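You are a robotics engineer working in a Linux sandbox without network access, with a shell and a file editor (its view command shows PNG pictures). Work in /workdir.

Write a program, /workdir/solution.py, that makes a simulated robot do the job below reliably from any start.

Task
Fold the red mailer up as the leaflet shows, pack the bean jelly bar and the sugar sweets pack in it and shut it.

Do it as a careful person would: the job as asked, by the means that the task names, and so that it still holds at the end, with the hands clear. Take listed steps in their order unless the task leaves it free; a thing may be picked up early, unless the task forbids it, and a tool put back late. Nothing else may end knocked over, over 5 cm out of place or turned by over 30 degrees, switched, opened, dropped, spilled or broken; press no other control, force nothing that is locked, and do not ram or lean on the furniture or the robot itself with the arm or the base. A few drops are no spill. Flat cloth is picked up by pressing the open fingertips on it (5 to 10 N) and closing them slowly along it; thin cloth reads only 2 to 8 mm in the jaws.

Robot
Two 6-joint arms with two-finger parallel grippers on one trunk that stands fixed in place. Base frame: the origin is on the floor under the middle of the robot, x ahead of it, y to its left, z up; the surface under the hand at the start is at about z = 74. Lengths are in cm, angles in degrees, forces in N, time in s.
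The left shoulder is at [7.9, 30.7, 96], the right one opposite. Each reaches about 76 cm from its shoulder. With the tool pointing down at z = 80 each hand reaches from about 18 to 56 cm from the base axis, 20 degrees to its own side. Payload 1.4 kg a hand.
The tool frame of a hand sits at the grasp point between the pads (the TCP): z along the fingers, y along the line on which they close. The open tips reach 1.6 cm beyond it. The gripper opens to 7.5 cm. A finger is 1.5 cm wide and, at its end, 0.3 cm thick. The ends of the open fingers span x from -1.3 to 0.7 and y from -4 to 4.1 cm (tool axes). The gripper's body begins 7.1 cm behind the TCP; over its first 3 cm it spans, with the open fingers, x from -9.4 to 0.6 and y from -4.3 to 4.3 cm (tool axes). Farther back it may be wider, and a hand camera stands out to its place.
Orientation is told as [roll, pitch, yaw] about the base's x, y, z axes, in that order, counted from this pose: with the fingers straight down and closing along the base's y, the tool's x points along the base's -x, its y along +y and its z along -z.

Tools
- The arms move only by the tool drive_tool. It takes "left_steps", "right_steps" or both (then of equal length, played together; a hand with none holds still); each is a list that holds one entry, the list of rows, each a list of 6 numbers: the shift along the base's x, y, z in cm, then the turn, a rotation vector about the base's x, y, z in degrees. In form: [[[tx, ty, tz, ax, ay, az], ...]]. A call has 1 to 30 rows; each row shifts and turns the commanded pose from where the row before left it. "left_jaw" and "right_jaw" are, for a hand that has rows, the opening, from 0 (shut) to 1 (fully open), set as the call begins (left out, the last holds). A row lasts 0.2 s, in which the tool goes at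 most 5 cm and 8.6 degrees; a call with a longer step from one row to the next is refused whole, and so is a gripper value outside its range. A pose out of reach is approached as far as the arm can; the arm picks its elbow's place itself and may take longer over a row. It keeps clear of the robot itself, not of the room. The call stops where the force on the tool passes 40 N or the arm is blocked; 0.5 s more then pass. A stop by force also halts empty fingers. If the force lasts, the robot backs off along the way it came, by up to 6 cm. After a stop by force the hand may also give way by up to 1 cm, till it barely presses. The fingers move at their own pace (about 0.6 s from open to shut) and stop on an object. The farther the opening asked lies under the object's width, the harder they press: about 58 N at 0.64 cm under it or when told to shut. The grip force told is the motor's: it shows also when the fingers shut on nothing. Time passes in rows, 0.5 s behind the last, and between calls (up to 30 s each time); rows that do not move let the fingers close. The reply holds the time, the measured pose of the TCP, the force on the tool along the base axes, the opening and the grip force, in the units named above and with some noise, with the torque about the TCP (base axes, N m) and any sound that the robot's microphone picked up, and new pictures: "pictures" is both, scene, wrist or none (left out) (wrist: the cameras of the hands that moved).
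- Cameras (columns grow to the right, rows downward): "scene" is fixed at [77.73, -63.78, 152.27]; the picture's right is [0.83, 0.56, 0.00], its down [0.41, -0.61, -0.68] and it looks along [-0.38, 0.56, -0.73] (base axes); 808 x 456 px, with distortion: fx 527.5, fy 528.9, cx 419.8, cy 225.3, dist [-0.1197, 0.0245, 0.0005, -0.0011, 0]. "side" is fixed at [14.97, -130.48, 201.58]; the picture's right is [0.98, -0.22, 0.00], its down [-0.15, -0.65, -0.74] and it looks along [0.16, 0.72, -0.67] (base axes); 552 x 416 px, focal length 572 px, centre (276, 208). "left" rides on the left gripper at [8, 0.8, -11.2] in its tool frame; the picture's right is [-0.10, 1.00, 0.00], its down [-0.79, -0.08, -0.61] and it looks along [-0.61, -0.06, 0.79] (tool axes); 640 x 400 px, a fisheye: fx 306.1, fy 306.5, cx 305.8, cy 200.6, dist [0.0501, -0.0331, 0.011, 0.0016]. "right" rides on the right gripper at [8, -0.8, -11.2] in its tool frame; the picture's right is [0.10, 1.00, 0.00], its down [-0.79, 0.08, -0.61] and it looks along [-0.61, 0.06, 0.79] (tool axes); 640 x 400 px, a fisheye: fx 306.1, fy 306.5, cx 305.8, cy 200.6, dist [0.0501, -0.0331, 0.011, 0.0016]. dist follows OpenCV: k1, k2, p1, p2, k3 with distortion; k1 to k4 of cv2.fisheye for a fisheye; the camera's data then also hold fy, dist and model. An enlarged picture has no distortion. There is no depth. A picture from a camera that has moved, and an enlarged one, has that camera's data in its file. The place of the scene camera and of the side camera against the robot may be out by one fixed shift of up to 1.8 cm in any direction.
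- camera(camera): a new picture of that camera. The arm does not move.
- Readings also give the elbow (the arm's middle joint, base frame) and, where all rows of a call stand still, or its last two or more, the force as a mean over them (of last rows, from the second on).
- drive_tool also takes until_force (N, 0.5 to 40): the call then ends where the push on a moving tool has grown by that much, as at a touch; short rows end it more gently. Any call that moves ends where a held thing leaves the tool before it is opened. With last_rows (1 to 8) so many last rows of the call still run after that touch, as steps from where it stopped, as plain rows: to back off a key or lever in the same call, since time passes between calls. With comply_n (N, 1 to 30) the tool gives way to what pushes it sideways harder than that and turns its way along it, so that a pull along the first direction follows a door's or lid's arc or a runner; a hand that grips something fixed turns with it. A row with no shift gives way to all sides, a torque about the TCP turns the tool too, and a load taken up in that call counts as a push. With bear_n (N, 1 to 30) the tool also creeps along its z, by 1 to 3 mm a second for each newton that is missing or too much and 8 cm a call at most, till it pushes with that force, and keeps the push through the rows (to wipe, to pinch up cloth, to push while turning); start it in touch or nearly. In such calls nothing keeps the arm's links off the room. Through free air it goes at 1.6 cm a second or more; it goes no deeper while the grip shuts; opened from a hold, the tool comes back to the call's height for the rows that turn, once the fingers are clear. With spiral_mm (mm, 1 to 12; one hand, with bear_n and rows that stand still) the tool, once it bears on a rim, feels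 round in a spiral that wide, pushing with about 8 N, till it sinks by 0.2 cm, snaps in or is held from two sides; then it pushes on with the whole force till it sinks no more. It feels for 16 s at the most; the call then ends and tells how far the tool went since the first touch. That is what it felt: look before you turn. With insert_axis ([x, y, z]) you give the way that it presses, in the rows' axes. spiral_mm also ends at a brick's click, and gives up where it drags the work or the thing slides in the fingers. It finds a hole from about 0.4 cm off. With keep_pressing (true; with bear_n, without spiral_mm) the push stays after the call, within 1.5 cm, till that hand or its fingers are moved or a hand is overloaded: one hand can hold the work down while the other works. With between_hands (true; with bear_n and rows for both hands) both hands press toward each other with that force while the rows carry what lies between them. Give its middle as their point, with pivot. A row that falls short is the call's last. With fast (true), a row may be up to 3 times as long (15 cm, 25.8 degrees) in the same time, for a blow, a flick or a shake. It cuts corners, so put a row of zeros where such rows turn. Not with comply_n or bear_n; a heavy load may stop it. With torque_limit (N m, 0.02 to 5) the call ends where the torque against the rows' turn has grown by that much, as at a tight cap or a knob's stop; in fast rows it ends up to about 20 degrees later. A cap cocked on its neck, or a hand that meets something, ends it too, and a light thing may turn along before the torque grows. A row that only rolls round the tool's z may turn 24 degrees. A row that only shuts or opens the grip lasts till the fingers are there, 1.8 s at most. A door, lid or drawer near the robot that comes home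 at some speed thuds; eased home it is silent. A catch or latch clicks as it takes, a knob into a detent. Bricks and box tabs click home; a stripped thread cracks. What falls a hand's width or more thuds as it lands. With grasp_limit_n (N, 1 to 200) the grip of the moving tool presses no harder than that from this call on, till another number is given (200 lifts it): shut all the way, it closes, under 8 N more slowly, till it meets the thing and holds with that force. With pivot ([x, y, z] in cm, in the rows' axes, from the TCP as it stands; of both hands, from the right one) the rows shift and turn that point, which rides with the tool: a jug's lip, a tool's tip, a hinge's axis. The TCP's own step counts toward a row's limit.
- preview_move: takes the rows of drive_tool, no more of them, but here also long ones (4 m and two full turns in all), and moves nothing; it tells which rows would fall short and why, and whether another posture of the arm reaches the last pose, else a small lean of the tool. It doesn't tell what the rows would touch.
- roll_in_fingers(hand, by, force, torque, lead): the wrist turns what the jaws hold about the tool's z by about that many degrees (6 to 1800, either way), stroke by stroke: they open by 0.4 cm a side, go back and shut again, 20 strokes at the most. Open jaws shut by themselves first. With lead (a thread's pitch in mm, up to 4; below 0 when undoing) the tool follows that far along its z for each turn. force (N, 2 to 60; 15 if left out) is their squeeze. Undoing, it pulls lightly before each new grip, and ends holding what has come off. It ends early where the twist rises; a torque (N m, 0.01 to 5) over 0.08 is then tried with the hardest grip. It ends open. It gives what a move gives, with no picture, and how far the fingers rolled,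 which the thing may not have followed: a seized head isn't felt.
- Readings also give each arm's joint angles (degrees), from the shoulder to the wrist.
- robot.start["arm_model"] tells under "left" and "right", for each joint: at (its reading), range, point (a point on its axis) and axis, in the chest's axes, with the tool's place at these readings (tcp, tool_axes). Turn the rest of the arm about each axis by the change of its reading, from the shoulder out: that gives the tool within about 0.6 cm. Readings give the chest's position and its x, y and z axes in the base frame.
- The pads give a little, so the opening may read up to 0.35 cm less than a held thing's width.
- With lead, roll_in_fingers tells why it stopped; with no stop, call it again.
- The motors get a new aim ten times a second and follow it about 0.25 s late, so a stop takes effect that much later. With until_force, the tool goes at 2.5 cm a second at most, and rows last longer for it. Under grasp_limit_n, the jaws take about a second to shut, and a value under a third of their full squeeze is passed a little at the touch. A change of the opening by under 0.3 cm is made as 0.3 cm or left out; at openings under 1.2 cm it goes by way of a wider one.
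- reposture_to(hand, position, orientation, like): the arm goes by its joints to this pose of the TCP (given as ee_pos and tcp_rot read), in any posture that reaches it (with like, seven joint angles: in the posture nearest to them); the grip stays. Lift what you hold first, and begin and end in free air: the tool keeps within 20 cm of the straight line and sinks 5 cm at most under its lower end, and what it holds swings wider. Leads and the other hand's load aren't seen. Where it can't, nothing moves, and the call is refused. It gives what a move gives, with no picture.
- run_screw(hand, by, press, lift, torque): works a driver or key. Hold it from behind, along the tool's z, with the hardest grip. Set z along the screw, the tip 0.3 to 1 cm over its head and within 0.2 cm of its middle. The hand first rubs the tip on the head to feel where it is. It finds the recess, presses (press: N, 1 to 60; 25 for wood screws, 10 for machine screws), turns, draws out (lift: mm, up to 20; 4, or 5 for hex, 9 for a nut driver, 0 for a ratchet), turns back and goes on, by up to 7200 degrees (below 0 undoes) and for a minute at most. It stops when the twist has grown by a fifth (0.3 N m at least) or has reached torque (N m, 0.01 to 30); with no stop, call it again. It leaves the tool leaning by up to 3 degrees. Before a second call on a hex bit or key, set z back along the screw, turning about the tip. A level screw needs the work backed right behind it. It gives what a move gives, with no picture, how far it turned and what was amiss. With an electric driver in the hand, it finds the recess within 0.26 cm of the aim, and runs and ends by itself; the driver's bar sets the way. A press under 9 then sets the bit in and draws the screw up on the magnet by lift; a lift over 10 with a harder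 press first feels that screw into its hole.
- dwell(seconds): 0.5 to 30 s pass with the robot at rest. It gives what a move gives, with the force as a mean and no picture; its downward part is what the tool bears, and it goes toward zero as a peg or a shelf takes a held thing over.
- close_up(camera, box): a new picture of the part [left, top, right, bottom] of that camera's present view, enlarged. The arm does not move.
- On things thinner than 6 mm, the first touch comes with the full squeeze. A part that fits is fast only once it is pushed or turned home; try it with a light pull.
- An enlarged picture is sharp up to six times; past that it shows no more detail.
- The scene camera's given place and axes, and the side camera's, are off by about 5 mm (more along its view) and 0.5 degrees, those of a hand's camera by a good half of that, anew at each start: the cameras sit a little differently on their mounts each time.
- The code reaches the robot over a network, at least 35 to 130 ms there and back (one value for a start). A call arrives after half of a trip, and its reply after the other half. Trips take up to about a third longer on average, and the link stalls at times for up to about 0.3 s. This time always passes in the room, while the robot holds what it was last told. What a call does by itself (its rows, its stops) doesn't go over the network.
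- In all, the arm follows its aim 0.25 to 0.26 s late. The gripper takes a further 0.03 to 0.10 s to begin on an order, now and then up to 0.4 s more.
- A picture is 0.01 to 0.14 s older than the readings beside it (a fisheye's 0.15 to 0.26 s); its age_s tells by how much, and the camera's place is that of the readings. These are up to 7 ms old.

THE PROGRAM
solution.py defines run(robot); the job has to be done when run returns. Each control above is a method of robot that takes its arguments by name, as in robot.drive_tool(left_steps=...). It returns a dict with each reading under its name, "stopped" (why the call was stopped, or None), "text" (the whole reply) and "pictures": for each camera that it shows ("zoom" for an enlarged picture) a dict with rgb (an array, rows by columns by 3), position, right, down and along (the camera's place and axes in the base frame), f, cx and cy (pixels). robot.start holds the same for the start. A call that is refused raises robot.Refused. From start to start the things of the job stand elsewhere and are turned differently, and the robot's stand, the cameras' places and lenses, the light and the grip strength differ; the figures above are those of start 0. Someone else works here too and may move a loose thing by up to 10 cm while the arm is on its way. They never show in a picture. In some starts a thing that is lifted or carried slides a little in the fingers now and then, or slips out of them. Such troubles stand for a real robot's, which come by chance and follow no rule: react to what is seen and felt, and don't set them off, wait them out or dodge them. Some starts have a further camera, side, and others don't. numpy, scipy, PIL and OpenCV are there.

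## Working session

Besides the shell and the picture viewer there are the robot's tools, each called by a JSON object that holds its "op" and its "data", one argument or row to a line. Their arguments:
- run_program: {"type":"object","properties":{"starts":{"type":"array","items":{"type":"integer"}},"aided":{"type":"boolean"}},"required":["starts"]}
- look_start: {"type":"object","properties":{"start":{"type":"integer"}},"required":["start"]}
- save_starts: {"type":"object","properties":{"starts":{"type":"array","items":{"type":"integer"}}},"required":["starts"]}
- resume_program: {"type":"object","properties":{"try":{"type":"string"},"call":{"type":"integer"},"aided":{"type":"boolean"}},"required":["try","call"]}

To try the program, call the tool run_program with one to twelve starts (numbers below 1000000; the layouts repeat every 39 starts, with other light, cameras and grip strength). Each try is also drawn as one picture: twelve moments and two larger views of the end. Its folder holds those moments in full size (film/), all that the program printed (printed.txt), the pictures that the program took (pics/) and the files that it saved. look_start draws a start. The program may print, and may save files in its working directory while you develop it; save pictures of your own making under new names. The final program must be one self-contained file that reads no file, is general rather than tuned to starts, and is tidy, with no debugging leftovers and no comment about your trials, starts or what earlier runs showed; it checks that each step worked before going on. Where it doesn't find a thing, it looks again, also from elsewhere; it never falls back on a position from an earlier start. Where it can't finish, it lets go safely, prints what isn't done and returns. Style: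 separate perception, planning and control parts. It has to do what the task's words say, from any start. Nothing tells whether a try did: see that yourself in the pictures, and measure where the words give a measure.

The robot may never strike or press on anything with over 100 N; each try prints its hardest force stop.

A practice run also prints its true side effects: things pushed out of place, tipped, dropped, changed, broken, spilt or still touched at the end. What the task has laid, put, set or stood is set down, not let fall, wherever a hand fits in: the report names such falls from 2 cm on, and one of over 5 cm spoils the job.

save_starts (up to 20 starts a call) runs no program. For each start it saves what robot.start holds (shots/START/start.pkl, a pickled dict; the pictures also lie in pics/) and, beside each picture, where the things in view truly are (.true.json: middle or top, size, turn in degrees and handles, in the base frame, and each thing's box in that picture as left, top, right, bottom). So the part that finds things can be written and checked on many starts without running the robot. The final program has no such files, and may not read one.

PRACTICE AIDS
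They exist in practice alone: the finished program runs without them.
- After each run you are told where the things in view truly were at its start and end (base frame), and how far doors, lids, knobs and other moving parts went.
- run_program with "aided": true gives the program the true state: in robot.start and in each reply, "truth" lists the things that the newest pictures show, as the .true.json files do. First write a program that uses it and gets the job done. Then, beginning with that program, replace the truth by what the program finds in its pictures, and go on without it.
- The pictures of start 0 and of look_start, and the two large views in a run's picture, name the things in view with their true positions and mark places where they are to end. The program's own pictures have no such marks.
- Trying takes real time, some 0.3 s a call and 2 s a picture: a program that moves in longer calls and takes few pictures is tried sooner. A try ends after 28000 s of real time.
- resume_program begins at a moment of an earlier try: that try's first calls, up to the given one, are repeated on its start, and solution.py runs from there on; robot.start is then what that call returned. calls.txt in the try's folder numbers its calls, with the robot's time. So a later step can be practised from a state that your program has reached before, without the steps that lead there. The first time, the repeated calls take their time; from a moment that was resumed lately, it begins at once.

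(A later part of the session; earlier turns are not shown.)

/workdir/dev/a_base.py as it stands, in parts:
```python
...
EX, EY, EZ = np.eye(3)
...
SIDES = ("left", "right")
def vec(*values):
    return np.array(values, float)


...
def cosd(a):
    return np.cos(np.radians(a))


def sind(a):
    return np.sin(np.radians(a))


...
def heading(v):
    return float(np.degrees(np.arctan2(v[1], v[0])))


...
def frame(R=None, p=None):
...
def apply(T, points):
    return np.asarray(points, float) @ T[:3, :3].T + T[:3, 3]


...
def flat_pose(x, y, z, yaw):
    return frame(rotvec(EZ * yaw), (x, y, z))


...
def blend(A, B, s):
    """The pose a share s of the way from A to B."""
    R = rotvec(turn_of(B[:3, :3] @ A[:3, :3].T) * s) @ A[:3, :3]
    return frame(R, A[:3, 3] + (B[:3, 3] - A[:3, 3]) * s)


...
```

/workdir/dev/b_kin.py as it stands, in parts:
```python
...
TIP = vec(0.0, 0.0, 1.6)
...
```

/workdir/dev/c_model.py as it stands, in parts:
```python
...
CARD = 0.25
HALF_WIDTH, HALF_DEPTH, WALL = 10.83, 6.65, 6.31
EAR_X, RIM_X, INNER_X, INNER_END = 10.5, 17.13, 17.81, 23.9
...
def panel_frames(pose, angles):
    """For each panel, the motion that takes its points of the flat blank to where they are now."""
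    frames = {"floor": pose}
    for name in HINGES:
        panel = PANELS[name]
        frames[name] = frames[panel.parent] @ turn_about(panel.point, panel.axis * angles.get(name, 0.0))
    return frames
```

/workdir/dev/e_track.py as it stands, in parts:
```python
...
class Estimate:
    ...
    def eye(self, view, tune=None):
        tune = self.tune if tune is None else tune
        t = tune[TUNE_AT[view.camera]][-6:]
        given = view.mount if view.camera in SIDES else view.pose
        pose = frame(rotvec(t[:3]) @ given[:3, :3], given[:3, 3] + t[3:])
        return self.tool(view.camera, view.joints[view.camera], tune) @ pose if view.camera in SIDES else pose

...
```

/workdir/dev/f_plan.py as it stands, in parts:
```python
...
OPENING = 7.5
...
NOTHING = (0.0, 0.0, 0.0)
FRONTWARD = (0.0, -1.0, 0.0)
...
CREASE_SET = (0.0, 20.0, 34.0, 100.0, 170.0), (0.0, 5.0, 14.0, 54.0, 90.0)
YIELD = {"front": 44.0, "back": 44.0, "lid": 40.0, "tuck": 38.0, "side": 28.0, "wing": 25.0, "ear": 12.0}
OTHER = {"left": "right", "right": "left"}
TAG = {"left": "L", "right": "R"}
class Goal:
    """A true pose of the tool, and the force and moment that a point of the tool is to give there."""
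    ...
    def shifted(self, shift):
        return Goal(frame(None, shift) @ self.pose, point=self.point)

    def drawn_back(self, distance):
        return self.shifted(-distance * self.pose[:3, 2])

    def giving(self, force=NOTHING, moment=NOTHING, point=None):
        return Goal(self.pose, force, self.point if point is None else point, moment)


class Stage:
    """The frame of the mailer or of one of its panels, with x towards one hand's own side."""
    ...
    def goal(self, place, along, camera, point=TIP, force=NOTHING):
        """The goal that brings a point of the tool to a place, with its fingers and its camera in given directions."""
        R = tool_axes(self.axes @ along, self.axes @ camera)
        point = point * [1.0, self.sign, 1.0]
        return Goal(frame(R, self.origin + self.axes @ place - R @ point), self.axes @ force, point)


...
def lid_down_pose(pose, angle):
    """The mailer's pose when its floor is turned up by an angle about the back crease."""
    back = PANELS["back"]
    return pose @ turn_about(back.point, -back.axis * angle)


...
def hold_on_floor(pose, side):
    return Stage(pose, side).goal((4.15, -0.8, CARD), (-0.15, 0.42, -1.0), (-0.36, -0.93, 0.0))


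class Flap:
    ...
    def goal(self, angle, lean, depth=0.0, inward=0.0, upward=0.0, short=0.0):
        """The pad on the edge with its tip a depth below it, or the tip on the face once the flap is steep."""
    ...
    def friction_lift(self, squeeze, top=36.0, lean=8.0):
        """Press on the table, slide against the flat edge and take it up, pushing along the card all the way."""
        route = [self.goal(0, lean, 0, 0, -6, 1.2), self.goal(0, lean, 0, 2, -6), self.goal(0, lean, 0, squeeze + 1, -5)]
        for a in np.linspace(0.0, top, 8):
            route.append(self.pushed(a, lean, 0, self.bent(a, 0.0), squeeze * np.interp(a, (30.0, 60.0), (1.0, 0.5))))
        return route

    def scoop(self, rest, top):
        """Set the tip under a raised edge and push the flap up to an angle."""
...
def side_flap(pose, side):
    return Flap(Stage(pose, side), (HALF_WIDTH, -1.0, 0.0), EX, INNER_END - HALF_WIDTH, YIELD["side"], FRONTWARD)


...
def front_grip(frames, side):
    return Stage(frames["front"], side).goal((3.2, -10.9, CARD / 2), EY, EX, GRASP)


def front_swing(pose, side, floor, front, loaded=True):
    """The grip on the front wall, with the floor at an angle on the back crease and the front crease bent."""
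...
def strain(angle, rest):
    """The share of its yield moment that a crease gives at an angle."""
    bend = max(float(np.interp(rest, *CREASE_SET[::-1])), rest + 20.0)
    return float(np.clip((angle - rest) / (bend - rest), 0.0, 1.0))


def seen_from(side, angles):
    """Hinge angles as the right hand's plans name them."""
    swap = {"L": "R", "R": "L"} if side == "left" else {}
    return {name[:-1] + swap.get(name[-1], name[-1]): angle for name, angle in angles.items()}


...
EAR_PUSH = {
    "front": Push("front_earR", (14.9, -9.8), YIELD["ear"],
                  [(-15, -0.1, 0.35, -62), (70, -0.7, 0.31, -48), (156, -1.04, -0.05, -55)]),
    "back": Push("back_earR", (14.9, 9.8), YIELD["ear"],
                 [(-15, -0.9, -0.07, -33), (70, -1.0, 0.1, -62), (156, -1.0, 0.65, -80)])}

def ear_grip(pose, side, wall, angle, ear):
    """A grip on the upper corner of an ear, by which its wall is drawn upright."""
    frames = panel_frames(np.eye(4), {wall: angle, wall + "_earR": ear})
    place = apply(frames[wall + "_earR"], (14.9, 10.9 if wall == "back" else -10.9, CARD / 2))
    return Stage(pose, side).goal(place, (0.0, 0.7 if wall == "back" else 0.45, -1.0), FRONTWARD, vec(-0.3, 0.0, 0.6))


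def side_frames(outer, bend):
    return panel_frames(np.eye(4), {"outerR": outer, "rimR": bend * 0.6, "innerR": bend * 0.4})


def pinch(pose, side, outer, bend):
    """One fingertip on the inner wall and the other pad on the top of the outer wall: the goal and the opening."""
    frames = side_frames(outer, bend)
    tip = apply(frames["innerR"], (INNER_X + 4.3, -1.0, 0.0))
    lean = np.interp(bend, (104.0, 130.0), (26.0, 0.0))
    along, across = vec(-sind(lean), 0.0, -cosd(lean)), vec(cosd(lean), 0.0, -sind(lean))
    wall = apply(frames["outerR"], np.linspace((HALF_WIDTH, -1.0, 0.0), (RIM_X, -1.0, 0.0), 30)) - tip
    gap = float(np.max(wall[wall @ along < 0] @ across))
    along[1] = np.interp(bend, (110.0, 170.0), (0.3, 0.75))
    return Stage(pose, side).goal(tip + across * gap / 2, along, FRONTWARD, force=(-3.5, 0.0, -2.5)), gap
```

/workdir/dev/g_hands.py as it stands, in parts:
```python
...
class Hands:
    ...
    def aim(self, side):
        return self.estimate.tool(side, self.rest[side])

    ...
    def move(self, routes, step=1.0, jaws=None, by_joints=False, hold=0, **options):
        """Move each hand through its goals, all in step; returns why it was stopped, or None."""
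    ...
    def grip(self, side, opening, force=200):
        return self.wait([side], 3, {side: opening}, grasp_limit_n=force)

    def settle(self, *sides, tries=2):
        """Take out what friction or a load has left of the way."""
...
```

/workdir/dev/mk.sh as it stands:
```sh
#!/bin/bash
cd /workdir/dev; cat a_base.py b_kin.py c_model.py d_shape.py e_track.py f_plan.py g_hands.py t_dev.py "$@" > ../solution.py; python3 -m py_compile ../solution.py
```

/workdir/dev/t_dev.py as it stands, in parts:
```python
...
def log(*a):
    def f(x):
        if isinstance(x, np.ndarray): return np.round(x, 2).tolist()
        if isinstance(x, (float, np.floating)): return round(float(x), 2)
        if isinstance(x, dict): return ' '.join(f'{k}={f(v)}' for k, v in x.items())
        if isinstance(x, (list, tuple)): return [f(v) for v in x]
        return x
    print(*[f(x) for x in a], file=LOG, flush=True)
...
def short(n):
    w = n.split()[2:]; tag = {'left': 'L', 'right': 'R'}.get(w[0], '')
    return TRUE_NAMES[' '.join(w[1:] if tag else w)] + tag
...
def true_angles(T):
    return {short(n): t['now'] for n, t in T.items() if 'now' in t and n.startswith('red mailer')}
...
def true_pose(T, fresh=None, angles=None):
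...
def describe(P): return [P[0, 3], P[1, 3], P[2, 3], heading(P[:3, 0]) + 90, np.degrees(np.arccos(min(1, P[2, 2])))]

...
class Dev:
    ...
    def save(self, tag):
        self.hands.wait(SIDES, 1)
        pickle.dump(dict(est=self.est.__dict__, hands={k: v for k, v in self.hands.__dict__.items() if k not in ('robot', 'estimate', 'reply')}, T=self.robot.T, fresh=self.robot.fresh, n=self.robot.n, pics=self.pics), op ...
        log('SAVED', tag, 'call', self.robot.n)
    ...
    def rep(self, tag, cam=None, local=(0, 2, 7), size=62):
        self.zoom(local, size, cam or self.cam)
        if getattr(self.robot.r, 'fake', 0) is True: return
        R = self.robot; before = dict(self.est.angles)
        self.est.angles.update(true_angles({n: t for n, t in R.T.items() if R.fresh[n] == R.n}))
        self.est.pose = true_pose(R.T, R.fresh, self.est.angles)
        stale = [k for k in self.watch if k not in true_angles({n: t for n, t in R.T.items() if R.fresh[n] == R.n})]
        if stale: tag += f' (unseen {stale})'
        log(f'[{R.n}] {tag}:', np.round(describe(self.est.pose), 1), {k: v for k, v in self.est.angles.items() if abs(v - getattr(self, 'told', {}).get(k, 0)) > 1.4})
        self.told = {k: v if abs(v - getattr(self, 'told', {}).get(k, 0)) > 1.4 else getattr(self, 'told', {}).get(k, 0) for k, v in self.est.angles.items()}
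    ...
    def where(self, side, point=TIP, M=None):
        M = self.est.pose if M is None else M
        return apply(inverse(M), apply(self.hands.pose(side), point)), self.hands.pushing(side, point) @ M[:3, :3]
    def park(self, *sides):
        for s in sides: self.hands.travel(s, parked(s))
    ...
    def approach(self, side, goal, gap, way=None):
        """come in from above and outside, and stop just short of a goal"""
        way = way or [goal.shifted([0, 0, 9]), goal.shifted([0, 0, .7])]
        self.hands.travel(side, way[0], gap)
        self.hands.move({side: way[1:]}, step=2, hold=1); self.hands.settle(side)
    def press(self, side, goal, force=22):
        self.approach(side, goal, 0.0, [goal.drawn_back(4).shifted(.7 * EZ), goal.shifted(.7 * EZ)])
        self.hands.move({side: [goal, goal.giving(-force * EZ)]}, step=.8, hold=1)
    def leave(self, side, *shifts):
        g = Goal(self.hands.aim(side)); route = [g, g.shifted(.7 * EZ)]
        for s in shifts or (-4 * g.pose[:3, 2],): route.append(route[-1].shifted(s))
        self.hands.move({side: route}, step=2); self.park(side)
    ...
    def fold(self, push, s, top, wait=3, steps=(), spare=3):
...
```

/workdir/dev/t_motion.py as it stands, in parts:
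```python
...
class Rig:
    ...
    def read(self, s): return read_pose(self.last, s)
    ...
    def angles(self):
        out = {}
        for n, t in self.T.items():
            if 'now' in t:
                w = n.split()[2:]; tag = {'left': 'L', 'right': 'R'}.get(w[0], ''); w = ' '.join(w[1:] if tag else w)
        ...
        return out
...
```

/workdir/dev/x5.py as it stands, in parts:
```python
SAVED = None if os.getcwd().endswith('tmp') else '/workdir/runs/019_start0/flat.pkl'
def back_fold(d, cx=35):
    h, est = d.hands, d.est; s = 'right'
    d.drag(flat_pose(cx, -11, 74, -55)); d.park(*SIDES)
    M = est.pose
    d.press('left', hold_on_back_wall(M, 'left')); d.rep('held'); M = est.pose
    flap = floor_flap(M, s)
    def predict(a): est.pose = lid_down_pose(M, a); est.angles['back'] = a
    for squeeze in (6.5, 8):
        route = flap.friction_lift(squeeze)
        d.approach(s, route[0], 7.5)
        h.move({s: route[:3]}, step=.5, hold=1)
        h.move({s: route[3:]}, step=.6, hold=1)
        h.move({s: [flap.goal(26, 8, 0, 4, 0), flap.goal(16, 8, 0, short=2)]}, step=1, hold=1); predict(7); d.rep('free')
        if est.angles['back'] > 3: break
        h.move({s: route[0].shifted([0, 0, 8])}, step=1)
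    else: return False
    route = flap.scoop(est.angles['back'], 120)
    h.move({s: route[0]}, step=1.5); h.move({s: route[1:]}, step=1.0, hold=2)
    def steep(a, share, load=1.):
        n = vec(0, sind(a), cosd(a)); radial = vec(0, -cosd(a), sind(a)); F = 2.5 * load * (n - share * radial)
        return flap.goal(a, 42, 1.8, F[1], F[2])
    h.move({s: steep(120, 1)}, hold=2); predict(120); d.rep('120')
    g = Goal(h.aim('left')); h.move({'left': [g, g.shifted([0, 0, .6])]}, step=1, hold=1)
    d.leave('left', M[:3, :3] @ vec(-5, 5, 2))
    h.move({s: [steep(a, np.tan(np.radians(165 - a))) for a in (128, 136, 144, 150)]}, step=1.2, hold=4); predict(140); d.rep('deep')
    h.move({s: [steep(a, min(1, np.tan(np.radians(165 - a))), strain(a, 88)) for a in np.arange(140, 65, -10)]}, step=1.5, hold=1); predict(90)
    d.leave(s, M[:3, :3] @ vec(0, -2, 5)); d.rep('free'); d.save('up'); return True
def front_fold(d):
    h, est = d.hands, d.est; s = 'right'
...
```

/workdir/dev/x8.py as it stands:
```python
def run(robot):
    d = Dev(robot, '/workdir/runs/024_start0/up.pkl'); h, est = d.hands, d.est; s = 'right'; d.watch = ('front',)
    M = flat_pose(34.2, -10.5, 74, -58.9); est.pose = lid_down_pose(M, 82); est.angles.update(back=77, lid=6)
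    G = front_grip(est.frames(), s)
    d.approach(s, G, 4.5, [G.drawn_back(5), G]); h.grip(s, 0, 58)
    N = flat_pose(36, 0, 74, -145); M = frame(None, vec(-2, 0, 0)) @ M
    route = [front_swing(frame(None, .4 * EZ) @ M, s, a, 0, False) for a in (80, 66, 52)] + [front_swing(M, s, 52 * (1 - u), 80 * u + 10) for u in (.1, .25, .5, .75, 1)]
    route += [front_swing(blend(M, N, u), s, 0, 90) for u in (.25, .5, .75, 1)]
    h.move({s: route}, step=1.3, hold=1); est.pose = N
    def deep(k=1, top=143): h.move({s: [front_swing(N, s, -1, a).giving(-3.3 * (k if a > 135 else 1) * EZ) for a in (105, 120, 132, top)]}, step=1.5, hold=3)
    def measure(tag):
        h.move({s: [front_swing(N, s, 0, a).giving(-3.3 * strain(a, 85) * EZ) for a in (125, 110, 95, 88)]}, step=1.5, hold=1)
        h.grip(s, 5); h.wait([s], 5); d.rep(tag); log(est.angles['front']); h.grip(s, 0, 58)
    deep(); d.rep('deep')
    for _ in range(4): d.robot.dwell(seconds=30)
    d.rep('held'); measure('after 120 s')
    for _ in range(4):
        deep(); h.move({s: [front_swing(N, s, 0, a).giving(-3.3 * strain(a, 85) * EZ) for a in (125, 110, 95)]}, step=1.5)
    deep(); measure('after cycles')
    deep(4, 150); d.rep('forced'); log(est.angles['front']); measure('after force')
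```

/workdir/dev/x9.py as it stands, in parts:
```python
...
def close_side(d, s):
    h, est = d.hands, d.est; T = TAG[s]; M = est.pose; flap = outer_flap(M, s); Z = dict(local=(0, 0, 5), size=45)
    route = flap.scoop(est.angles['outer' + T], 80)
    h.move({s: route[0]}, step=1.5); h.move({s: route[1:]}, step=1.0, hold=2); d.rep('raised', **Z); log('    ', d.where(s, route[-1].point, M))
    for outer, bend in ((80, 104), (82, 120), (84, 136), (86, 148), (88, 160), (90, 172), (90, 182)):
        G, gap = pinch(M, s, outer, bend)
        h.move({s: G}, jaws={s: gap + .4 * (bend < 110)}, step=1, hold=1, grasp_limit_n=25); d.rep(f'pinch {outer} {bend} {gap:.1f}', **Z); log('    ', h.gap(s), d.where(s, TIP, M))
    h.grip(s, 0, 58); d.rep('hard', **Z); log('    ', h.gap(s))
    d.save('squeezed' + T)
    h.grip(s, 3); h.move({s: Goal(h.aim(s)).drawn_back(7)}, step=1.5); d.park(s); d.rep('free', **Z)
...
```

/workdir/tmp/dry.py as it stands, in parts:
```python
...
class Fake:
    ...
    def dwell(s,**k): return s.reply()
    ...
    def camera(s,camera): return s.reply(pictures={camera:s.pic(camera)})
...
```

View /workdir/tmp/a.png

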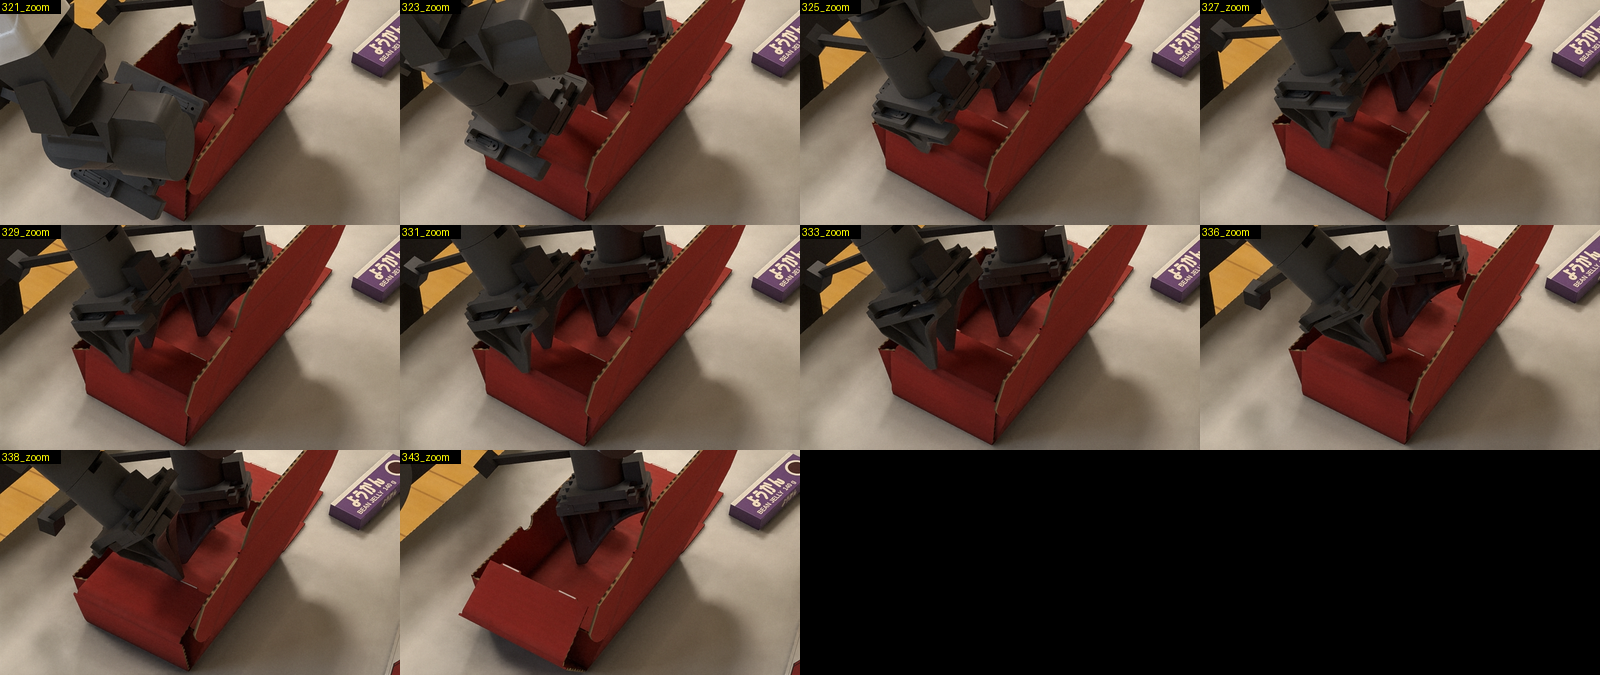

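```bash
cd /workdir/dev; python3 - <<'E'
s=open('f_plan.py').read()
i=s.index('def ear_grip(');j=s.index('def side_frames(')
s=s[:i]+'''def ear_grip(pose, side, wall, angle, ear):
    """A grip on the upper corner of an ear, by which its wall is drawn upright."""
    back = 1.0 if wall == "back" else -1.0
    frames = panel_frames(np.eye(4), {wall: angle, wall + "_earR": ear})
    lean = (34.0 if wall == "back" else 17.0) - back * (92.0 - angle)
    place = apply(frames[wall + "_earR"], (14.9, 10.6 * back, CARD / 2))
    return Stage(pose, side).goal(place, (0.0, sind(lean), -cosd(lean)), FRONTWARD, vec(-0.3, 0.0, 0.6))


'''+s[j:]
s=s.replace('''def pinch(pose''','''def roll_over(pose, side, outer, bend, force=NOTHING):
    """The open hand's inner fingertip on the inner wall, which is bent over the top of the outer one."""
    lean = np.interp(outer + bend, (60.0, 130.0, 190.0), (45.0, 42.0, 30.0))
    place = apply(side_frames(outer, bend)["innerR"], (INNER_X + 4.3, -1.0, -0.2))
    return Stage(pose, side).goal(place, (-sind(lean), 0.3, -cosd(lean)), FRONTWARD,
                                  vec(0.0, OPENING / 2 + 0.15, 1.4), force)


def pinch(pose''').replace("force=(-3.5, 0.0, -2.5)","force=(-1.5, 0.0, -2.0)").replace('"side": 28.0','"side": 22.0, "rim": 12.0').replace("(0.3, 0.75))","(0.3, 0.6))")
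open('f_plan.py','w').write(s)
E
cat > x10.py <<'E'
Z = dict(local=(0, 0, 5), size=45)
def front_fold(d):
    h, est = d.hands, d.est; s = 'right'
    M = flat_pose(34.2, -10.5, 74, -58.9); est.pose = lid_down_pose(M, 82); est.angles.update(back=77, lid=6)
    G = front_grip(est.frames(), s)
    d.approach(s, G, 4.5, [G.drawn_back(5), G]); h.grip(s, 0, 58)
    N = flat_pose(36, 0, 74, -145); K = flat_pose(39, 0, 74, -90); M = frame(None, vec(-2, 0, 0)) @ M
    route = [front_swing(frame(None, .4 * EZ) @ M, s, a, 0, False) for a in (80, 66, 52)] + [front_swing(M, s, 52 * (1 - u), 80 * u + 10) for u in (.1, .25, .5, .75, 1)]
    route += [front_swing(blend(M, N, u), s, 0, 90) for u in (.25, .5, .75, 1)]
    h.move({s: route}, step=1.3, hold=1); est.pose = N; est.angles['front'] = 90; est.angles['back'] = 61
    h.move({s: [front_swing(N, s, -1, a) for a in (105, 120, 132, 143)] + [front_swing(N, s, -1, 151).giving(-12 * EZ)]}, step=1.2, hold=3); est.angles['front'] = 138; d.rep('deep')
    for _ in range(4): d.robot.dwell(seconds=30)
    d.rep('deep')
    route = [front_swing(N, s, 0, a).giving(-3.3 * strain(a, 85) * EZ) for a in (125, 110, 95, 90)] + [front_swing(blend(N, K, u), s, 0, 90).giving(-.5 * EZ) for u in (.25, .5, .75, 1)] + [front_swing(K, s, 0, 88, False)]
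    h.move({s: route}, step=1.5, hold=2); est.pose = K; est.angles['front'] = 85
    h.grip(s, 3); h.move({s: Goal(h.aim(s)).drawn_back(5)}, step=2); d.park(s); d.rep('walls'); d.save('walls')
def ears(d, s):
    for wall in ('front', 'back'): d.fold(EAR_PUSH[wall], s, 158, steps=(80,))
def edge_angle(est, s, hinge):
    edge = apply(panel_frames(np.eye(4), seen_from(s, est.angles))['innerR'], (INNER_END, 0, 0)); return heading([edge[0] - hinge, edge[2]])
def side_up(d, s):
    h, est = d.hands, d.est; T = TAG[s]; d.watch = ('outer' + T, 'rim' + T, 'inner' + T); M = est.pose
    flap = side_flap(M, s)
    for squeeze in (7, 8):
        route = flap.friction_lift(squeeze, 30)
        d.approach(s, route[0], 7.5)
        h.move({s: route[:3]}, step=.5, hold=1)
        h.move({s: route[3:]}, step=.6, hold=1); d.rep('lifted'); log('    ', d.where(s, route[-1].point, M))
        h.move({s: [flap.goal(22, 8, 0, 3, 0), flap.goal(14, 8, 0, short=2)]}, step=1, hold=1); est.angles['rim' + T] = 15; d.rep('free')
        rest = edge_angle(est, s, HALF_WIDTH)
        if rest > 4: break
        h.move({s: route[0].shifted([0, 0, 8])}, step=1)
    else: return False
    route = flap.scoop(rest, 85)
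    h.move({s: route[0]}, step=1.5); h.move({s: route[1:]}, step=1.0, hold=2); d.rep('scooped')
    h.move({s: [flap.goal(a, 45, 1.8) for a in (70, 55, 45, 35)] + [flap.goal(35, 45, 1.8).drawn_back(6)]}, step=1.5); est.angles['outer' + T] = 38; d.rep('free')
    return True
def draw_up(d, s, wall, keep=False):
    h, est = d.hands, d.est; M = est.pose; name = wall + '_ear' + TAG[s]; a0, e0 = est.angles[wall], est.angles[name]; d.watch = (wall, name)
    G = ear_grip(M, s, wall, a0, e0); d.approach(s, G, 3.0, [G.drawn_back(5), G]); h.grip(s, 0, 30); log('gap', h.gap(s))
    way = M[:3, 1] * (1 if wall == 'front' else -1)
    route = [ear_grip(M, s, wall, a0 + (92 - a0) * u, e0 + (90 - e0) * u).giving(1.5 * u * (way - .7 * EZ)) for u in (.3, .6, 1)]
    h.move({s: route + [route[-1].giving(way - 14 * EZ)] * keep}, step=.6, hold=2); d.rep('drawn', **Z); log('    ', d.where(s, vec(-.3, 0, .6), M))
    if keep: return
    G = ear_grip(M, s, wall, 87, 86); h.move({s: G}, step=.6); h.grip(s, 3); h.move({s: G.drawn_back(5)}, step=1.5); d.rep('free')
def roll(d, s):
    h, est = d.hands, d.est; T = TAG[s]; M = est.pose; a0 = est.angles['outer' + T]; d.watch = ('outer' + T, 'rim' + T, 'inner' + T)
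    b0 = est.angles['rim' + T] + est.angles['inner' + T]; G = roll_over(M, s, a0 - 12, b0); d.approach(s, G, 7.5, [G.drawn_back(4), G])
    for arc in (((a0, b0, (0, 0, 0)), (60, b0 + 8, (-1.2, 0, 0)), (75, b0 + 15, (-1.7, 0, -.6)), (85, max(45, b0 + 20), (-1.3, 0, -2))), ((86, 60, (-1.1, 0, -2.4)), (86, 75, (-1.1, 0, -2.4))), ((86, 90, (-1.1, 0, -2.4)), (86, 104, (-1.1, 0, -2.4)))):
        route = [roll_over(M, s, *a) for a in arc]; h.move({s: route}, step=.8, hold=1); h.settle(s, tries=1); d.rep(f'roll {arc[-1][:2]}', **Z); log('    ', d.where(s, route[-1].point, M))
    if est.angles['rim' + T] + est.angles['inner' + T] < 90: return
    d.save('rolled' + T)
    for outer, bend in ((87, 112), (87, 124), (88, 136), (88, 148), (89, 160), (90, 172), (90, 182)):
        G, gap = pinch(M, s, outer, bend)
        h.move({s: G}, jaws={s: gap}, step=1, hold=1, grasp_limit_n=25); d.rep(f'pinch {outer} {bend} {gap:.1f}', **Z); log('    ', h.gap(s), d.where(s, TIP, M))
        if est.angles['rim' + T] + est.angles['inner' + T] < bend - 30: return
    h.grip(s, 0, 58); d.rep('hard', **Z); log('    ', h.gap(s))
    d.save('squeezed' + T)
    h.grip(s, 4); h.move({s: Goal(h.aim(s)).drawn_back(7)}, step=1.5); d.park(s); d.rep('free', **Z)
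def run(robot):
    d = Dev(robot, '/workdir/runs/024_start0/up.pkl'); front_fold(d)
    d.press('right', hold_on_floor(d.est.pose, 'right')); ears(d, 'left'); d.park('left'); d.leave('right')
    d.press('left', hold_on_floor(d.est.pose, 'left')); ears(d, 'right'); d.save('ears')
    draw_up(d, 'right', 'front'); side_up(d, 'right'); d.park('right'); d.leave('left'); d.save('side')
    draw_up(d, 'left', 'back', True); d.save('upright'); roll(d, 'right')
E
./mk.sh x10.py; cd ..; python3 tmp/dry.py 0
```

```text
1 {'rslack': 0.9} ['move:967', 'travel:1031', 'approach:1157', 'front_fold:1201']
13 {'rcard': -2.8} ['move:967', 'front_fold:1210', 'run:1256']
65 {'rcard': -1.2} ['move:967', 'leave:1165', 'run:1257']
135 {'lcard': -1.6} ['move:967', 'leave:1165', 'run:1259']
139 {'lcard': -0.4} ['move:967', 'approach:1158', 'draw_up:1235', 'run:1260']
140 {'lcard': -0.4} ['wait:1035', 'grip:1038', 'draw_up:1235', 'run:1260']
calls 152 rows 673
```

```bash
cd /workdir/dev; sed -i 's/(34.0 if wall == "back"/(42.0 if wall == "back"/; s/(14.9, 10.6 \* back/(15.2, 10.5 * back/' f_plan.py; ./mk.sh x10.py; cd ..; python3 tmp/dry.py 0
```

```text
1 {'rslack': 0.9} ['move:967', 'travel:1031', 'approach:1157', 'front_fold:1201']
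13 {'rcard': -2.8} ['move:967', 'front_fold:1210', 'run:1256']
65 {'rcard': -1.2} ['move:967', 'leave:1165', 'run:1257']
135 {'lcard': -1.6} ['move:967', 'leave:1165', 'run:1259']
calls 152 rows 674
```

{"op": "resume_program", "data": {
  "try": "024_start0",
  "call": 93,
  "aided": true
}}

```text
start 0: the program ran to its end; ended at 532 s after 174 calls; force stops 0; side effects: gift right inner is still touched; gift left side is still touched; gift left front ear is still touched; picture: runs/035_start0/film.png
truly, at the start (base frame, cm): red mailer middle [33.7, -12.4, 74.1], turned -80.0 degrees; bean jelly bar middle [48.9, 19.3, 74.9], turned 72.0 degrees; red mailer inside top [34.1, -12.3, 74.3], turned -80.0 degrees; sugar sweets pack middle [55.3, -33.0, 74.9], turned 94.0 degrees; red mailer right inner wall middle [37.3, -33.0, 74.1], turned to 0.0 degrees (shut 90.0, open 0.0); red mailer right front ear middle [26.5, -27.4, 74.1], turned to -0.0 degrees (shut 90.0, open 0.0); red mailer right wall top middle [36.7, -29.6, 74.1], turned to 0.0 degrees (shut 90.0, open 0.0); red mailer right outer wall middle [36.1, -26.2, 74.1], turned to 0.0 degrees (shut 90.0, open 0.0); red mailer left inner wall middle [30.0, 8.2, 74.1], turned to 0.0 degrees (shut 90.0, open 0.0); red mailer left wall top middle [30.6, 4.8, 74.1], turned to 0.0 degrees (shut 90.0, open 0.0); red mailer right back ear middle [45.5, -24.0, 74.1], turned to 0.0 degrees (shut 90.0, open 0.0); red mailer left outer wall middle [31.2, 1.4, 74.1], turned to 0.0 degrees (shut 90.0, open 0.0); red mailer left back ear middle [40.9, 2.5, 74.1], turned to 0.0 degrees (shut 90.0, open 0.0); red mailer front wall middle [24.0, -14.1, 74.1], turned to 0.0 degrees (shut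 90.0, open 0.0)
truly, at the end (base frame, cm): red mailer middle [39.4, -1.4, 74.1], turned -85.0 degrees; bean jelly bar middle [51.3, 28.9, 74.9], turned 81.0 degrees; red mailer inside top [39.8, -1.4, 74.3], turned -85.0 degrees; sugar sweets pack middle [55.3, -33.0, 74.9], turned 94.0 degrees; red mailer right wall top middle [40.3, -11.4, 80.7], turned to 45.9 degrees (shut 90.0, open 0.0); red mailer left outer wall middle [38.1, 12.6, 74.1], turned to -0.0 degrees (shut 90.0, open 0.0); red mailer right outer wall middle [40.3, -11.9, 77.3], turned to 94.4 degrees (shut 90.0, open 0.0); red mailer right inner wall middle [40.0, -8.1, 81.5], turned to 28.0 degrees (shut 90.0, open 0.0); red mailer left wall top middle [37.8, 16.0, 74.1], turned to 0.0 degrees (shut 90.0, open 0.0); red mailer left front ear middle [34.5, 9.0, 77.4], turned to 84.1 degrees (shut 90.0, open 0.0); red mailer right front ear middle [34.1, -9.5, 77.2], turned to 161.9 degrees (shut 90.0, open 0.0); red mailer left inner wall middle [37.5, 19.5, 74.2], turned to 0.0 degrees (shut 90.0, open 0.0); red mailer left back ear middle [46.2, 12.7, 76.8], turned to 4.5 degrees (shut 90.0, open 0.0); red mailer right back ear middle [46.2, -10.0, 78.2], turned to 115.5 degrees (shut 90.0, open 0.0); red mailer front wall middle [32.5, -2.0, 77.3], turned to 84.9 degrees (shut 90.0, open 0.0); red mailer back wall middle [47.7, -0.7, 76.8], turned to 57.5 degrees (shut 90.0, open 0.0)
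truly, parts that move: red mailer right inner wall turns from 90 (shut) to 0 (open) degrees: 0 at the start, -1.5 to 28 on the way, 28 at the end; red mailer right front ear turns from 90 (shut) to 0 (open) degrees: -0 at the start, -45.4 to 164.9 on the way, 161.9 at the end; red mailer right wall top turns from 90 (shut) to 0 (open) degrees: 0 at the start, 0 to 52.6 on the way, 45.9 at the end; red mailer right outer wall turns from 90 (shut) to 0 (open) degrees: 0 at the start, -0.1 to 94.4 on the way, 94.4 at the end; red mailer left inner wall turns from 90 (shut) to 0 (open) degrees: 0 at the start, 0 to 0 on the way, 0 at the end; red mailer left wall top turns from 90 (shut) to 0 (open) degrees: 0 at the start, -0.3 to 0 on the way, 0 at the end; red mailer right back ear turns from 90 (shut) to 0 (open) degrees: 0 at the start, -0.7 to 154.1 on the way, 115.5 at the end; red mailer left outer wall turns from 90 (shut) to 0 (open) degrees: 0 at the start, -0.1 to 0.9 on the way, -0 at the end
```

```bash
cd /workdir; cat runs/035_start0/log.txt | grep -v "^     " | head -30;  cat runs/035_start0/log.txt | sed -n '/SAVED side/,$p'
```

```text
[101] deep: [36.2, -0.4, 74.0, -55.0, 0.0] front=146.8 back=43.2 lid=5.7 front_earR=-20.0 front_earL=-20.1
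[106] deep: [36.2, -0.4, 74.0, -55.3, 0.0] front=152.4 back=34.8 front_earR=-45.4 front_earL=-45.4
[111] walls (unseen ['front', 'back']): [39.2, -0.3, 74.0, -0.8, 0.0] front=85 front_earR=-24.1 front_earL=-24.1
SAVED walls call 112
[129] front_earL at 80: [39.1, -0.3, 74.0, -0.8, 0.0] front=91.7 back=46.6 front_earL=84.2
[137] front_earL at 158: [39.2, -0.3, 74.0, -0.8, 0.0] front=79.7 front_earL=155.6
[140] front_earL free: [39.2, -0.3, 74.0, -0.8, 0.0] front_earL=82.6
  [142] the left forearm leant on something, up to 8 N
  [144] the left forearm leant on something, up to 7 N
[152] back_earL at 80: [39.2, -0.3, 74.0, -0.8, 0.0] back=90.8 back_earL=14.7
[160] back_earL at 158: [39.6, -0.6, 74.0, -3.1, 0.0] back_earL=9.4 wingL=7.9
[163] back_earL free: [39.2, -0.4, 74.0, -1.1, 0.0] back=64.6 back_earL=7.9 wingL=1.4
[182] front_earR at 80: [39.2, -0.5, 74.0, -1.1, 0.0] front=88.9 front_earR=82.2
[190] front_earR at 158: [39.2, -0.4, 74.0, -1.1, 0.0] front=79.3 front_earR=164.7
[193] front_earR free: [39.2, -0.4, 74.0, -1.1, 0.0] front_earR=88.1
[205] back_earR at 80: [39.2, -0.4, 74.0, -1.1, 0.0] back_earR=87.5
[213] back_earR at 158: [39.2, -0.4, 74.0, -1.1, 0.0] back=54.1 lid=3.5 back_earR=154.1
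[216] back_earR free: [39.2, -0.4, 74.0, -1.1, 0.0] back_earR=81.7
SAVED ears call 217
gap 0.24
[223] drawn: [39.2, -0.5, 74.0, -1.1, 0.0] front=91.6 front_earR=90.1
[227] free: [39.2, -0.5, 74.0, -1.1, 0.0] front=87.2 front_earR=88.1
[234] lifted: [39.2, -0.5, 74.0, -1.1, 0.0] outerR=7.7 rimR=32.0 innerR=14.6
[236] free: [39.2, -0.5, 74.0, -1.1, 0.0] outerR=0.0 rimR=9.7 innerR=-1.5
[239] scooped: [39.2, -0.5, 74.0, -1.1, 0.0] outerR=74.1 rimR=23.5 innerR=7.2
[241] free: [39.2, -0.5, 74.0, -1.1, 0.0] outerR=34.5 rimR=12.9 innerR=1.4
SAVED side call 245
gap 0.0
[253] drawn: [39.0, -2.1, 74.0, 3.7, 0.0] back_earL=4.5
SAVED upright call 254
SAVED side call 245
gap 0.0
[253] drawn: [39.0, -2.1, 74.0, 3.7, 0.0] back_earL=4.5
     [[-11.82, -0.93, 1.35], [-0.18, 0.51, -10.35]]
SAVED upright call 254
[261] roll (85, 45): [39.0, -2.1, 74.0, 3.8, 0.0] front_earR=90.0 back_earR=95.8 outerR=90.4 rimR=27.6 innerR=8.6
     [[8.91, -1.09, 10.2], [-1.87, 0.18, -1.07]]
[264] roll (86, 75): [39.0, -2.1, 74.0, 3.7, 0.0] front=84.8 front_earR=128.2 back_earR=111.1 outerR=92.6 rimR=52.6 innerR=14.2
     [[7.16, -1.05, 8.51], [-2.63, 0.41, -3.2]]
[267] roll (86, 104): [39.4, -1.4, 74.0, 5.1, 0.0] back=57.5 front_earR=161.9 back_earR=115.5 outerR=94.4 rimR=45.9 innerR=28.0 front_earL=84.1
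     [[6.08, -0.4, 8.03], [-4.27, 1.03, -8.61]]
```

```bash
cd /workdir/dev; python3 - <<'E'
s=open('t_dev.py').read()
s=s.replace("""        R = self.robot; before = dict(self.est.angles)
        self.est.angles.update(true_angles({n: t for n, t in R.T.items() if R.fresh[n] == R.n}))
        self.est.pose = true_pose(R.T, R.fresh, self.est.angles)
        stale = [k for k in self.watch if k not in true_angles({n: t for n, t in R.T.items() if R.fresh[n] == R.n})]
""","""        R = self.robot; first = R.n
        for more in ('side', 'left', 'right', None):
            new = {n: t for n, t in R.T.items() if R.fresh[n] >= first}
            stale = [k for k in self.watch if k not in true_angles(new)]
            if not stale or not more: break
            if more in self.fixed or more in SIDES: R.camera(camera=more)
        self.est.angles.update(true_angles(new))
        if sum(short(n)[:5] in ('front', 'back', 'outer') for n, t in new.items() if 'now' in t) > 1 or 'red mailer' in new: self.est.pose = true_pose(new, None, self.est.angles)
""")
open('t_dev.py','w').write(s)
s=open('x10.py').read()
b=open('x5.py').read();b=b[b.index('def back_fold'):b.index('def front_fold')]
b=b.replace("predict(140); d.rep('deep')\n","predict(140); d.rep('deep')\n    for _ in range(3): d.robot.dwell(seconds=30)\n    d.rep('deep')\n").replace("strain(a, 88)","strain(a, 92)").replace("np.arange(140, 65, -10)","np.arange(140, 75, -10)")
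s=s.replace("def front_fold(d):",b+"def front_fold(d):")
s=s.replace("    M = flat_pose(34.2, -10.5, 74, -58.9); est.pose = lid_down_pose(M, 82); est.angles.update(back=77, lid=6)\n","    a0 = describe(est.pose)[4]; M = lid_down_pose(est.pose, -a0); M = flat_pose(M[0, 3], M[1, 3], 74, heading(M[:3, 0])); log('floor', a0, describe(M))\n")
s=s.replace("for _ in range(4): d.robot.dwell(seconds=30)\n    d.rep('deep')\n    route","for _ in range(2): d.robot.dwell(seconds=30)\n    d.rep('deep')\n    route")
s=s.replace("for wall in ('front', 'back'): d.fold(EAR_PUSH[wall], s, 158, steps=(80,))","""for wall in ('front', 'back'):
        d.watch = (wall, wall + '_ear' + TAG[s]); d.rep('before'); d.fold(EAR_PUSH[wall], s, 158)""")
s=s.replace("""(75, b0 + 15, (-1.7, 0, -.6)), (85, max(45, b0 + 20), (-1.3, 0, -2))), ((86, 60, (-1.1, 0, -2.4)), (86, 75, (-1.1, 0, -2.4))), ((86, 90, (-1.1, 0, -2.4)), (86, 104, (-1.1, 0, -2.4)))):""","""(72, b0 + 18, (-1.5, 0, -.6)), (75, max(48, b0 + 25), (-1.1, 0, -2))), ((74, 62, (-.8, 0, -2.4)), (73, 76, (-.6, 0, -2.4))), ((72, 90, (-.5, 0, -2.4)), (72, 104, (-.5, 0, -2.4)))):""").replace("h.settle(s, tries=1); ","")
s=s.replace("((87, 112), (87, 124), (88, 136), (88, 148), (89, 160), (90, 172), (90, 182))","((76, 112), (79, 124), (82, 136), (85, 148), (88, 160), (90, 172), (90, 182))")
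s=s.replace("d = Dev(robot, '/workdir/runs/024_start0/up.pkl'); front_fold(d)","d = Dev(robot, '/workdir/runs/019_start0/flat.pkl'); back_fold(d); front_fold(d)")
open('x10.py','w').write(s)
s=open('f_plan.py').read()
s=s.replace("(INNER_X + 4.3, -1.0, -0.2))\n    return Stage","(INNER_X + 4.5, -1.0, -0.45))\n    return Stage")
open('f_plan.py','w').write(s)
E
./mk.sh x10.py; cd ..; python3 tmp/dry.py 0
```

```text
38 {'lcard': -1.6} ['move:967', 'back_fold:1223', 'run:1290']
39 {'lcard': -0.1} ['move:967', 'leave:1169', 'back_fold:1224', 'run:1290']
52 {'rslack': -0.9} ['move:967', 'travel:1031', 'approach:1161', 'front_fold:1234']
53 {'rslack': 0.4} ['move:967', 'approach:1162', 'front_fold:1234', 'run:1290']
62 {'rcard': -2.1} ['move:967', 'front_fold:1243', 'run:1290']
108 {'rcard': -1.2} ['move:967', 'leave:1169', 'run:1291']
172 {'lcard': -1.6} ['move:967', 'leave:1169', 'run:1293']
calls 189 rows 1046
```

{"op": "resume_program", "data": {
  "try": "019_start0",
  "call": 57,
  "aided": true
}}

```text
start 0: the program ran to its end; ended at 555 s after 207 calls; force stops 0; side effects: gift right inner is still touched; gift left side is still touched; picture: runs/036_start0/film.png
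truly, at the start (base frame, cm): red mailer middle [33.7, -12.4, 74.1], turned -80.0 degrees; bean jelly bar middle [48.9, 19.3, 74.9], turned 72.0 degrees; red mailer inside top [34.1, -12.3, 74.3], turned -80.0 degrees; sugar sweets pack middle [55.3, -33.0, 74.9], turned 94.0 degrees; red mailer right inner wall middle [37.3, -33.0, 74.1], turned to 0.0 degrees (shut 90.0, open 0.0); red mailer right front ear middle [26.5, -27.4, 74.1], turned to -0.0 degrees (shut 90.0, open 0.0); red mailer right wall top middle [36.7, -29.6, 74.1], turned to 0.0 degrees (shut 90.0, open 0.0); red mailer right outer wall middle [36.1, -26.2, 74.1], turned to 0.0 degrees (shut 90.0, open 0.0); red mailer left inner wall middle [30.0, 8.2, 74.1], turned to 0.0 degrees (shut 90.0, open 0.0); red mailer left wall top middle [30.6, 4.8, 74.1], turned to 0.0 degrees (shut 90.0, open 0.0); red mailer right back ear middle [45.5, -24.0, 74.1], turned to 0.0 degrees (shut 90.0, open 0.0); red mailer left outer wall middle [31.2, 1.4, 74.1], turned to 0.0 degrees (shut 90.0, open 0.0); red mailer left back ear middle [40.9, 2.5, 74.1], turned to 0.0 degrees (shut 90.0, open 0.0); red mailer front wall middle [24.0, -14.1, 74.1], turned to 0.0 degrees (shut 90.0, open 0.0)
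truly, at the end (base frame, cm): red mailer middle [38.7, -2.3, 74.1], turned -87.0 degrees; bean jelly bar middle [52.7, 27.3, 74.9], turned 79.0 degrees; red mailer inside top [39.1, -2.3, 74.3], turned -87.0 degrees; sugar sweets pack middle [55.3, -33.0, 74.9], turned 94.0 degrees; red mailer left outer wall middle [37.9, 11.7, 74.1], turned to -0.0 degrees (shut 90.0, open 0.0); red mailer right wall top middle [39.3, -12.8, 80.7], turned to 53.6 degrees (shut 90.0, open 0.0); red mailer left wall top middle [37.7, 15.1, 74.2], turned to 0.3 degrees (shut 90.0, open 0.0); red mailer right outer wall middle [39.3, -13.1, 77.3], turned to 90.8 degrees (shut 90.0, open 0.0); red mailer left front ear middle [34.3, 8.4, 77.3], turned to 81.9 degrees (shut 90.0, open 0.0); red mailer right front ear middle [35.4, -12.4, 77.3], turned to 101.6 degrees (shut 90.0, open 0.0); red mailer right inner wall middle [39.1, -9.6, 82.0], turned to 12.9 degrees (shut 90.0, open 0.0); red mailer left inner wall middle [37.5, 18.6, 74.2], turned to 0.4 degrees (shut 90.0, open 0.0); red mailer right back ear middle [45.2, -11.6, 78.3], turned to 107.9 degrees (shut 90.0, open 0.0); red mailer left back ear middle [46.1, 11.6, 76.8], turned to 3.8 degrees (shut 90.0, open 0.0); red mailer front wall middle [31.9, -2.7, 77.3], turned to 87.4 degrees (shut 90.0, open 0.0); red mailer right lid wing middle [52.9, -13.6, 85.1], turned to 0.1 degrees (shut 90.0, open 0.0)
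truly, parts that move: red mailer right inner wall turns from 90 (shut) to 0 (open) degrees: 0 at the start, 0 to 14.6 on the way, 12.9 at the end; red mailer right front ear turns from 90 (shut) to 0 (open) degrees: -0 at the start, -43.9 to 163.9 on the way, 101.6 at the end; red mailer right wall top turns from 90 (shut) to 0 (open) degrees: 0 at the start, 0 to 53.6 on the way, 53.6 at the end; red mailer right outer wall turns from 90 (shut) to 0 (open) degrees: 0 at the start, 0 to 90.8 on the way, 90.8 at the end; red mailer left inner wall turns from 90 (shut) to 0 (open) degrees: 0 at the start, 0 to 0.5 on the way, 0.4 at the end; red mailer left wall top turns from 90 (shut) to 0 (open) degrees: 0 at the start, -0.1 to 0.4 on the way, 0.3 at the end; red mailer right back ear turns from 90 (shut) to 0 (open) degrees: 0 at the start, -5.1 to 152.8 on the way, 107.9 at the end; red mailer left outer wall turns from 90 (shut) to 0 (open) degrees: 0 at the start, -0.8 to 0.9 on the way, -0 at the end
```

```bash
cd /workdir; cat runs/036_start0/log.txt | sed -n '1,/SAVED side/p' | grep -v "^     " | cut -c1-150;  cat runs/036_start0/log.txt | sed -n '/SAVED side/,$p'
```

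```text
[64] dragged: [34.2, -10.5, 74.0, 30.7, 0.0] 
[72] held: [34.2, -10.5, 74.0, 30.8, 0.0] 
[78] free: [34.3, -10.5, 75.0, 30.9, 7.8] back=7.6
[83] 120: [42.9, -5.4, 80.0, 30.9, 121.0] front=2.7 back=120.7
[88] deep: [45.7, -3.6, 79.0, 30.9, 160.1] back=137.8 lid=22.0 back_earR=-3.7
[92] deep: [45.8, -3.6, 79.0, 31.0, 161.2] 
[99] free (unseen ['back']): [39.1, -7.7, 80.7, 31.2, 80.4] back=90 back_earR=0.0
SAVED up call 100
floor 80.39 [34.46, -10.54, 74.0, 31.21, 0.0]
[108] deep: [35.5, -1.0, 74.0, -58.4, 0.0] front=147.0 back=43.0 lid=7.8 front_earR=-20.8 front_earL=-20.8
[111] deep: [35.5, -0.9, 74.0, -59.0, 0.0] front=152.0 back=35.4 front_earR=-43.9 front_earL=-43.9
[119] walls (unseen ['front', 'back']): [38.8, -0.6, 73.9, -0.8, 1.9] front=85 front_earR=-23.2 front_earL=-23.2
SAVED walls call 120
[126] before: [38.7, -0.6, 74.0, -0.9, 0.0] front=89.3 back=47.6
[144] front_earL at 158: [38.7, -0.6, 74.0, -0.9, 0.0] front=80.5 front_earL=155.1
[147] front_earL free: [38.7, -0.6, 74.0, -0.9, 0.0] front_earL=81.9
[148] before: [38.7, -0.6, 74.0, -0.9, 0.0] 
[164] back_earL at 158: [39.2, -0.9, 74.0, -3.4, 0.0] back=87.3 back_earL=8.1 wingL=9.0
[167] back_earL free: [38.8, -0.8, 74.0, -1.3, 0.0] back=65.6 wingL=1.4
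[176] before: [38.8, -0.8, 74.0, -1.3, 0.0] lid=2.8
[193] front_earR at 158: [38.8, -0.8, 74.0, -1.2, 0.0] front=79.1 front_earR=163.9
[196] front_earR free: [38.8, -0.8, 74.0, -1.2, 0.0] front_earR=87.6
[197] before: [38.8, -0.8, 74.0, -1.2, 0.0] 
[213] back_earR at 158: [38.8, -0.8, 74.0, -1.2, 0.0] back=53.3 back_earR=152.8
[216] back_earR free: [38.8, -0.8, 74.0, -1.2, 0.0] back_earR=81.1
SAVED ears call 217
gap 0.24
[224] drawn: [38.8, -0.8, 74.0, -1.2, 0.0] front=91.9 front_earR=90.0
[228] free: [38.8, -0.8, 74.0, -1.3, 0.0] front=87.6 front_earR=87.6
[234] lifted: [38.8, -0.8, 74.0, -1.3, 0.0] outerR=9.5 rimR=33.1 innerR=14.6
[236] free: [38.8, -0.8, 74.0, -1.3, 0.0] outerR=0.0 rimR=12.5 innerR=0.5
[239] scooped: [38.8, -0.8, 74.0, -1.3, 0.0] outerR=73.9 rimR=24.2 innerR=7.2
[241] free: [38.8, -0.8, 74.0, -1.3, 0.0] outerR=34.5 rimR=13.5 innerR=1.4
SAVED side call 245
SAVED side call 245
gap 0.0
[253] drawn: [38.7, -2.3, 74.0, 3.0, 0.0] back=54.7 back_earL=3.8
     [[-12.0, -1.01, 1.39], [-0.3, -0.62, -8.17]]
SAVED upright call 254
[260] roll (75, 48): [38.7, -2.3, 74.0, 3.2, 0.0] front_earR=89.2 back_earR=87.8 outerR=85.6 rimR=18.6 innerR=3.5
     [[10.7, -0.9, 10.48], [-2.6, 0.61, -1.7]]
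[262] roll (73, 76): [38.7, -2.3, 74.0, 3.2, 0.0] back_earR=96.2 outerR=90.4 rimR=29.1 innerR=8.6
     [[9.35, -0.91, 9.42], [-4.03, 1.07, -4.08]]
[264] roll (72, 104): [38.7, -2.3, 74.0, 3.3, 0.0] front_earR=101.6 back_earR=107.9 rimR=53.6 innerR=12.9
     [[8.31, -0.89, 8.2], [-5.99, 1.64, -8.53]]
```

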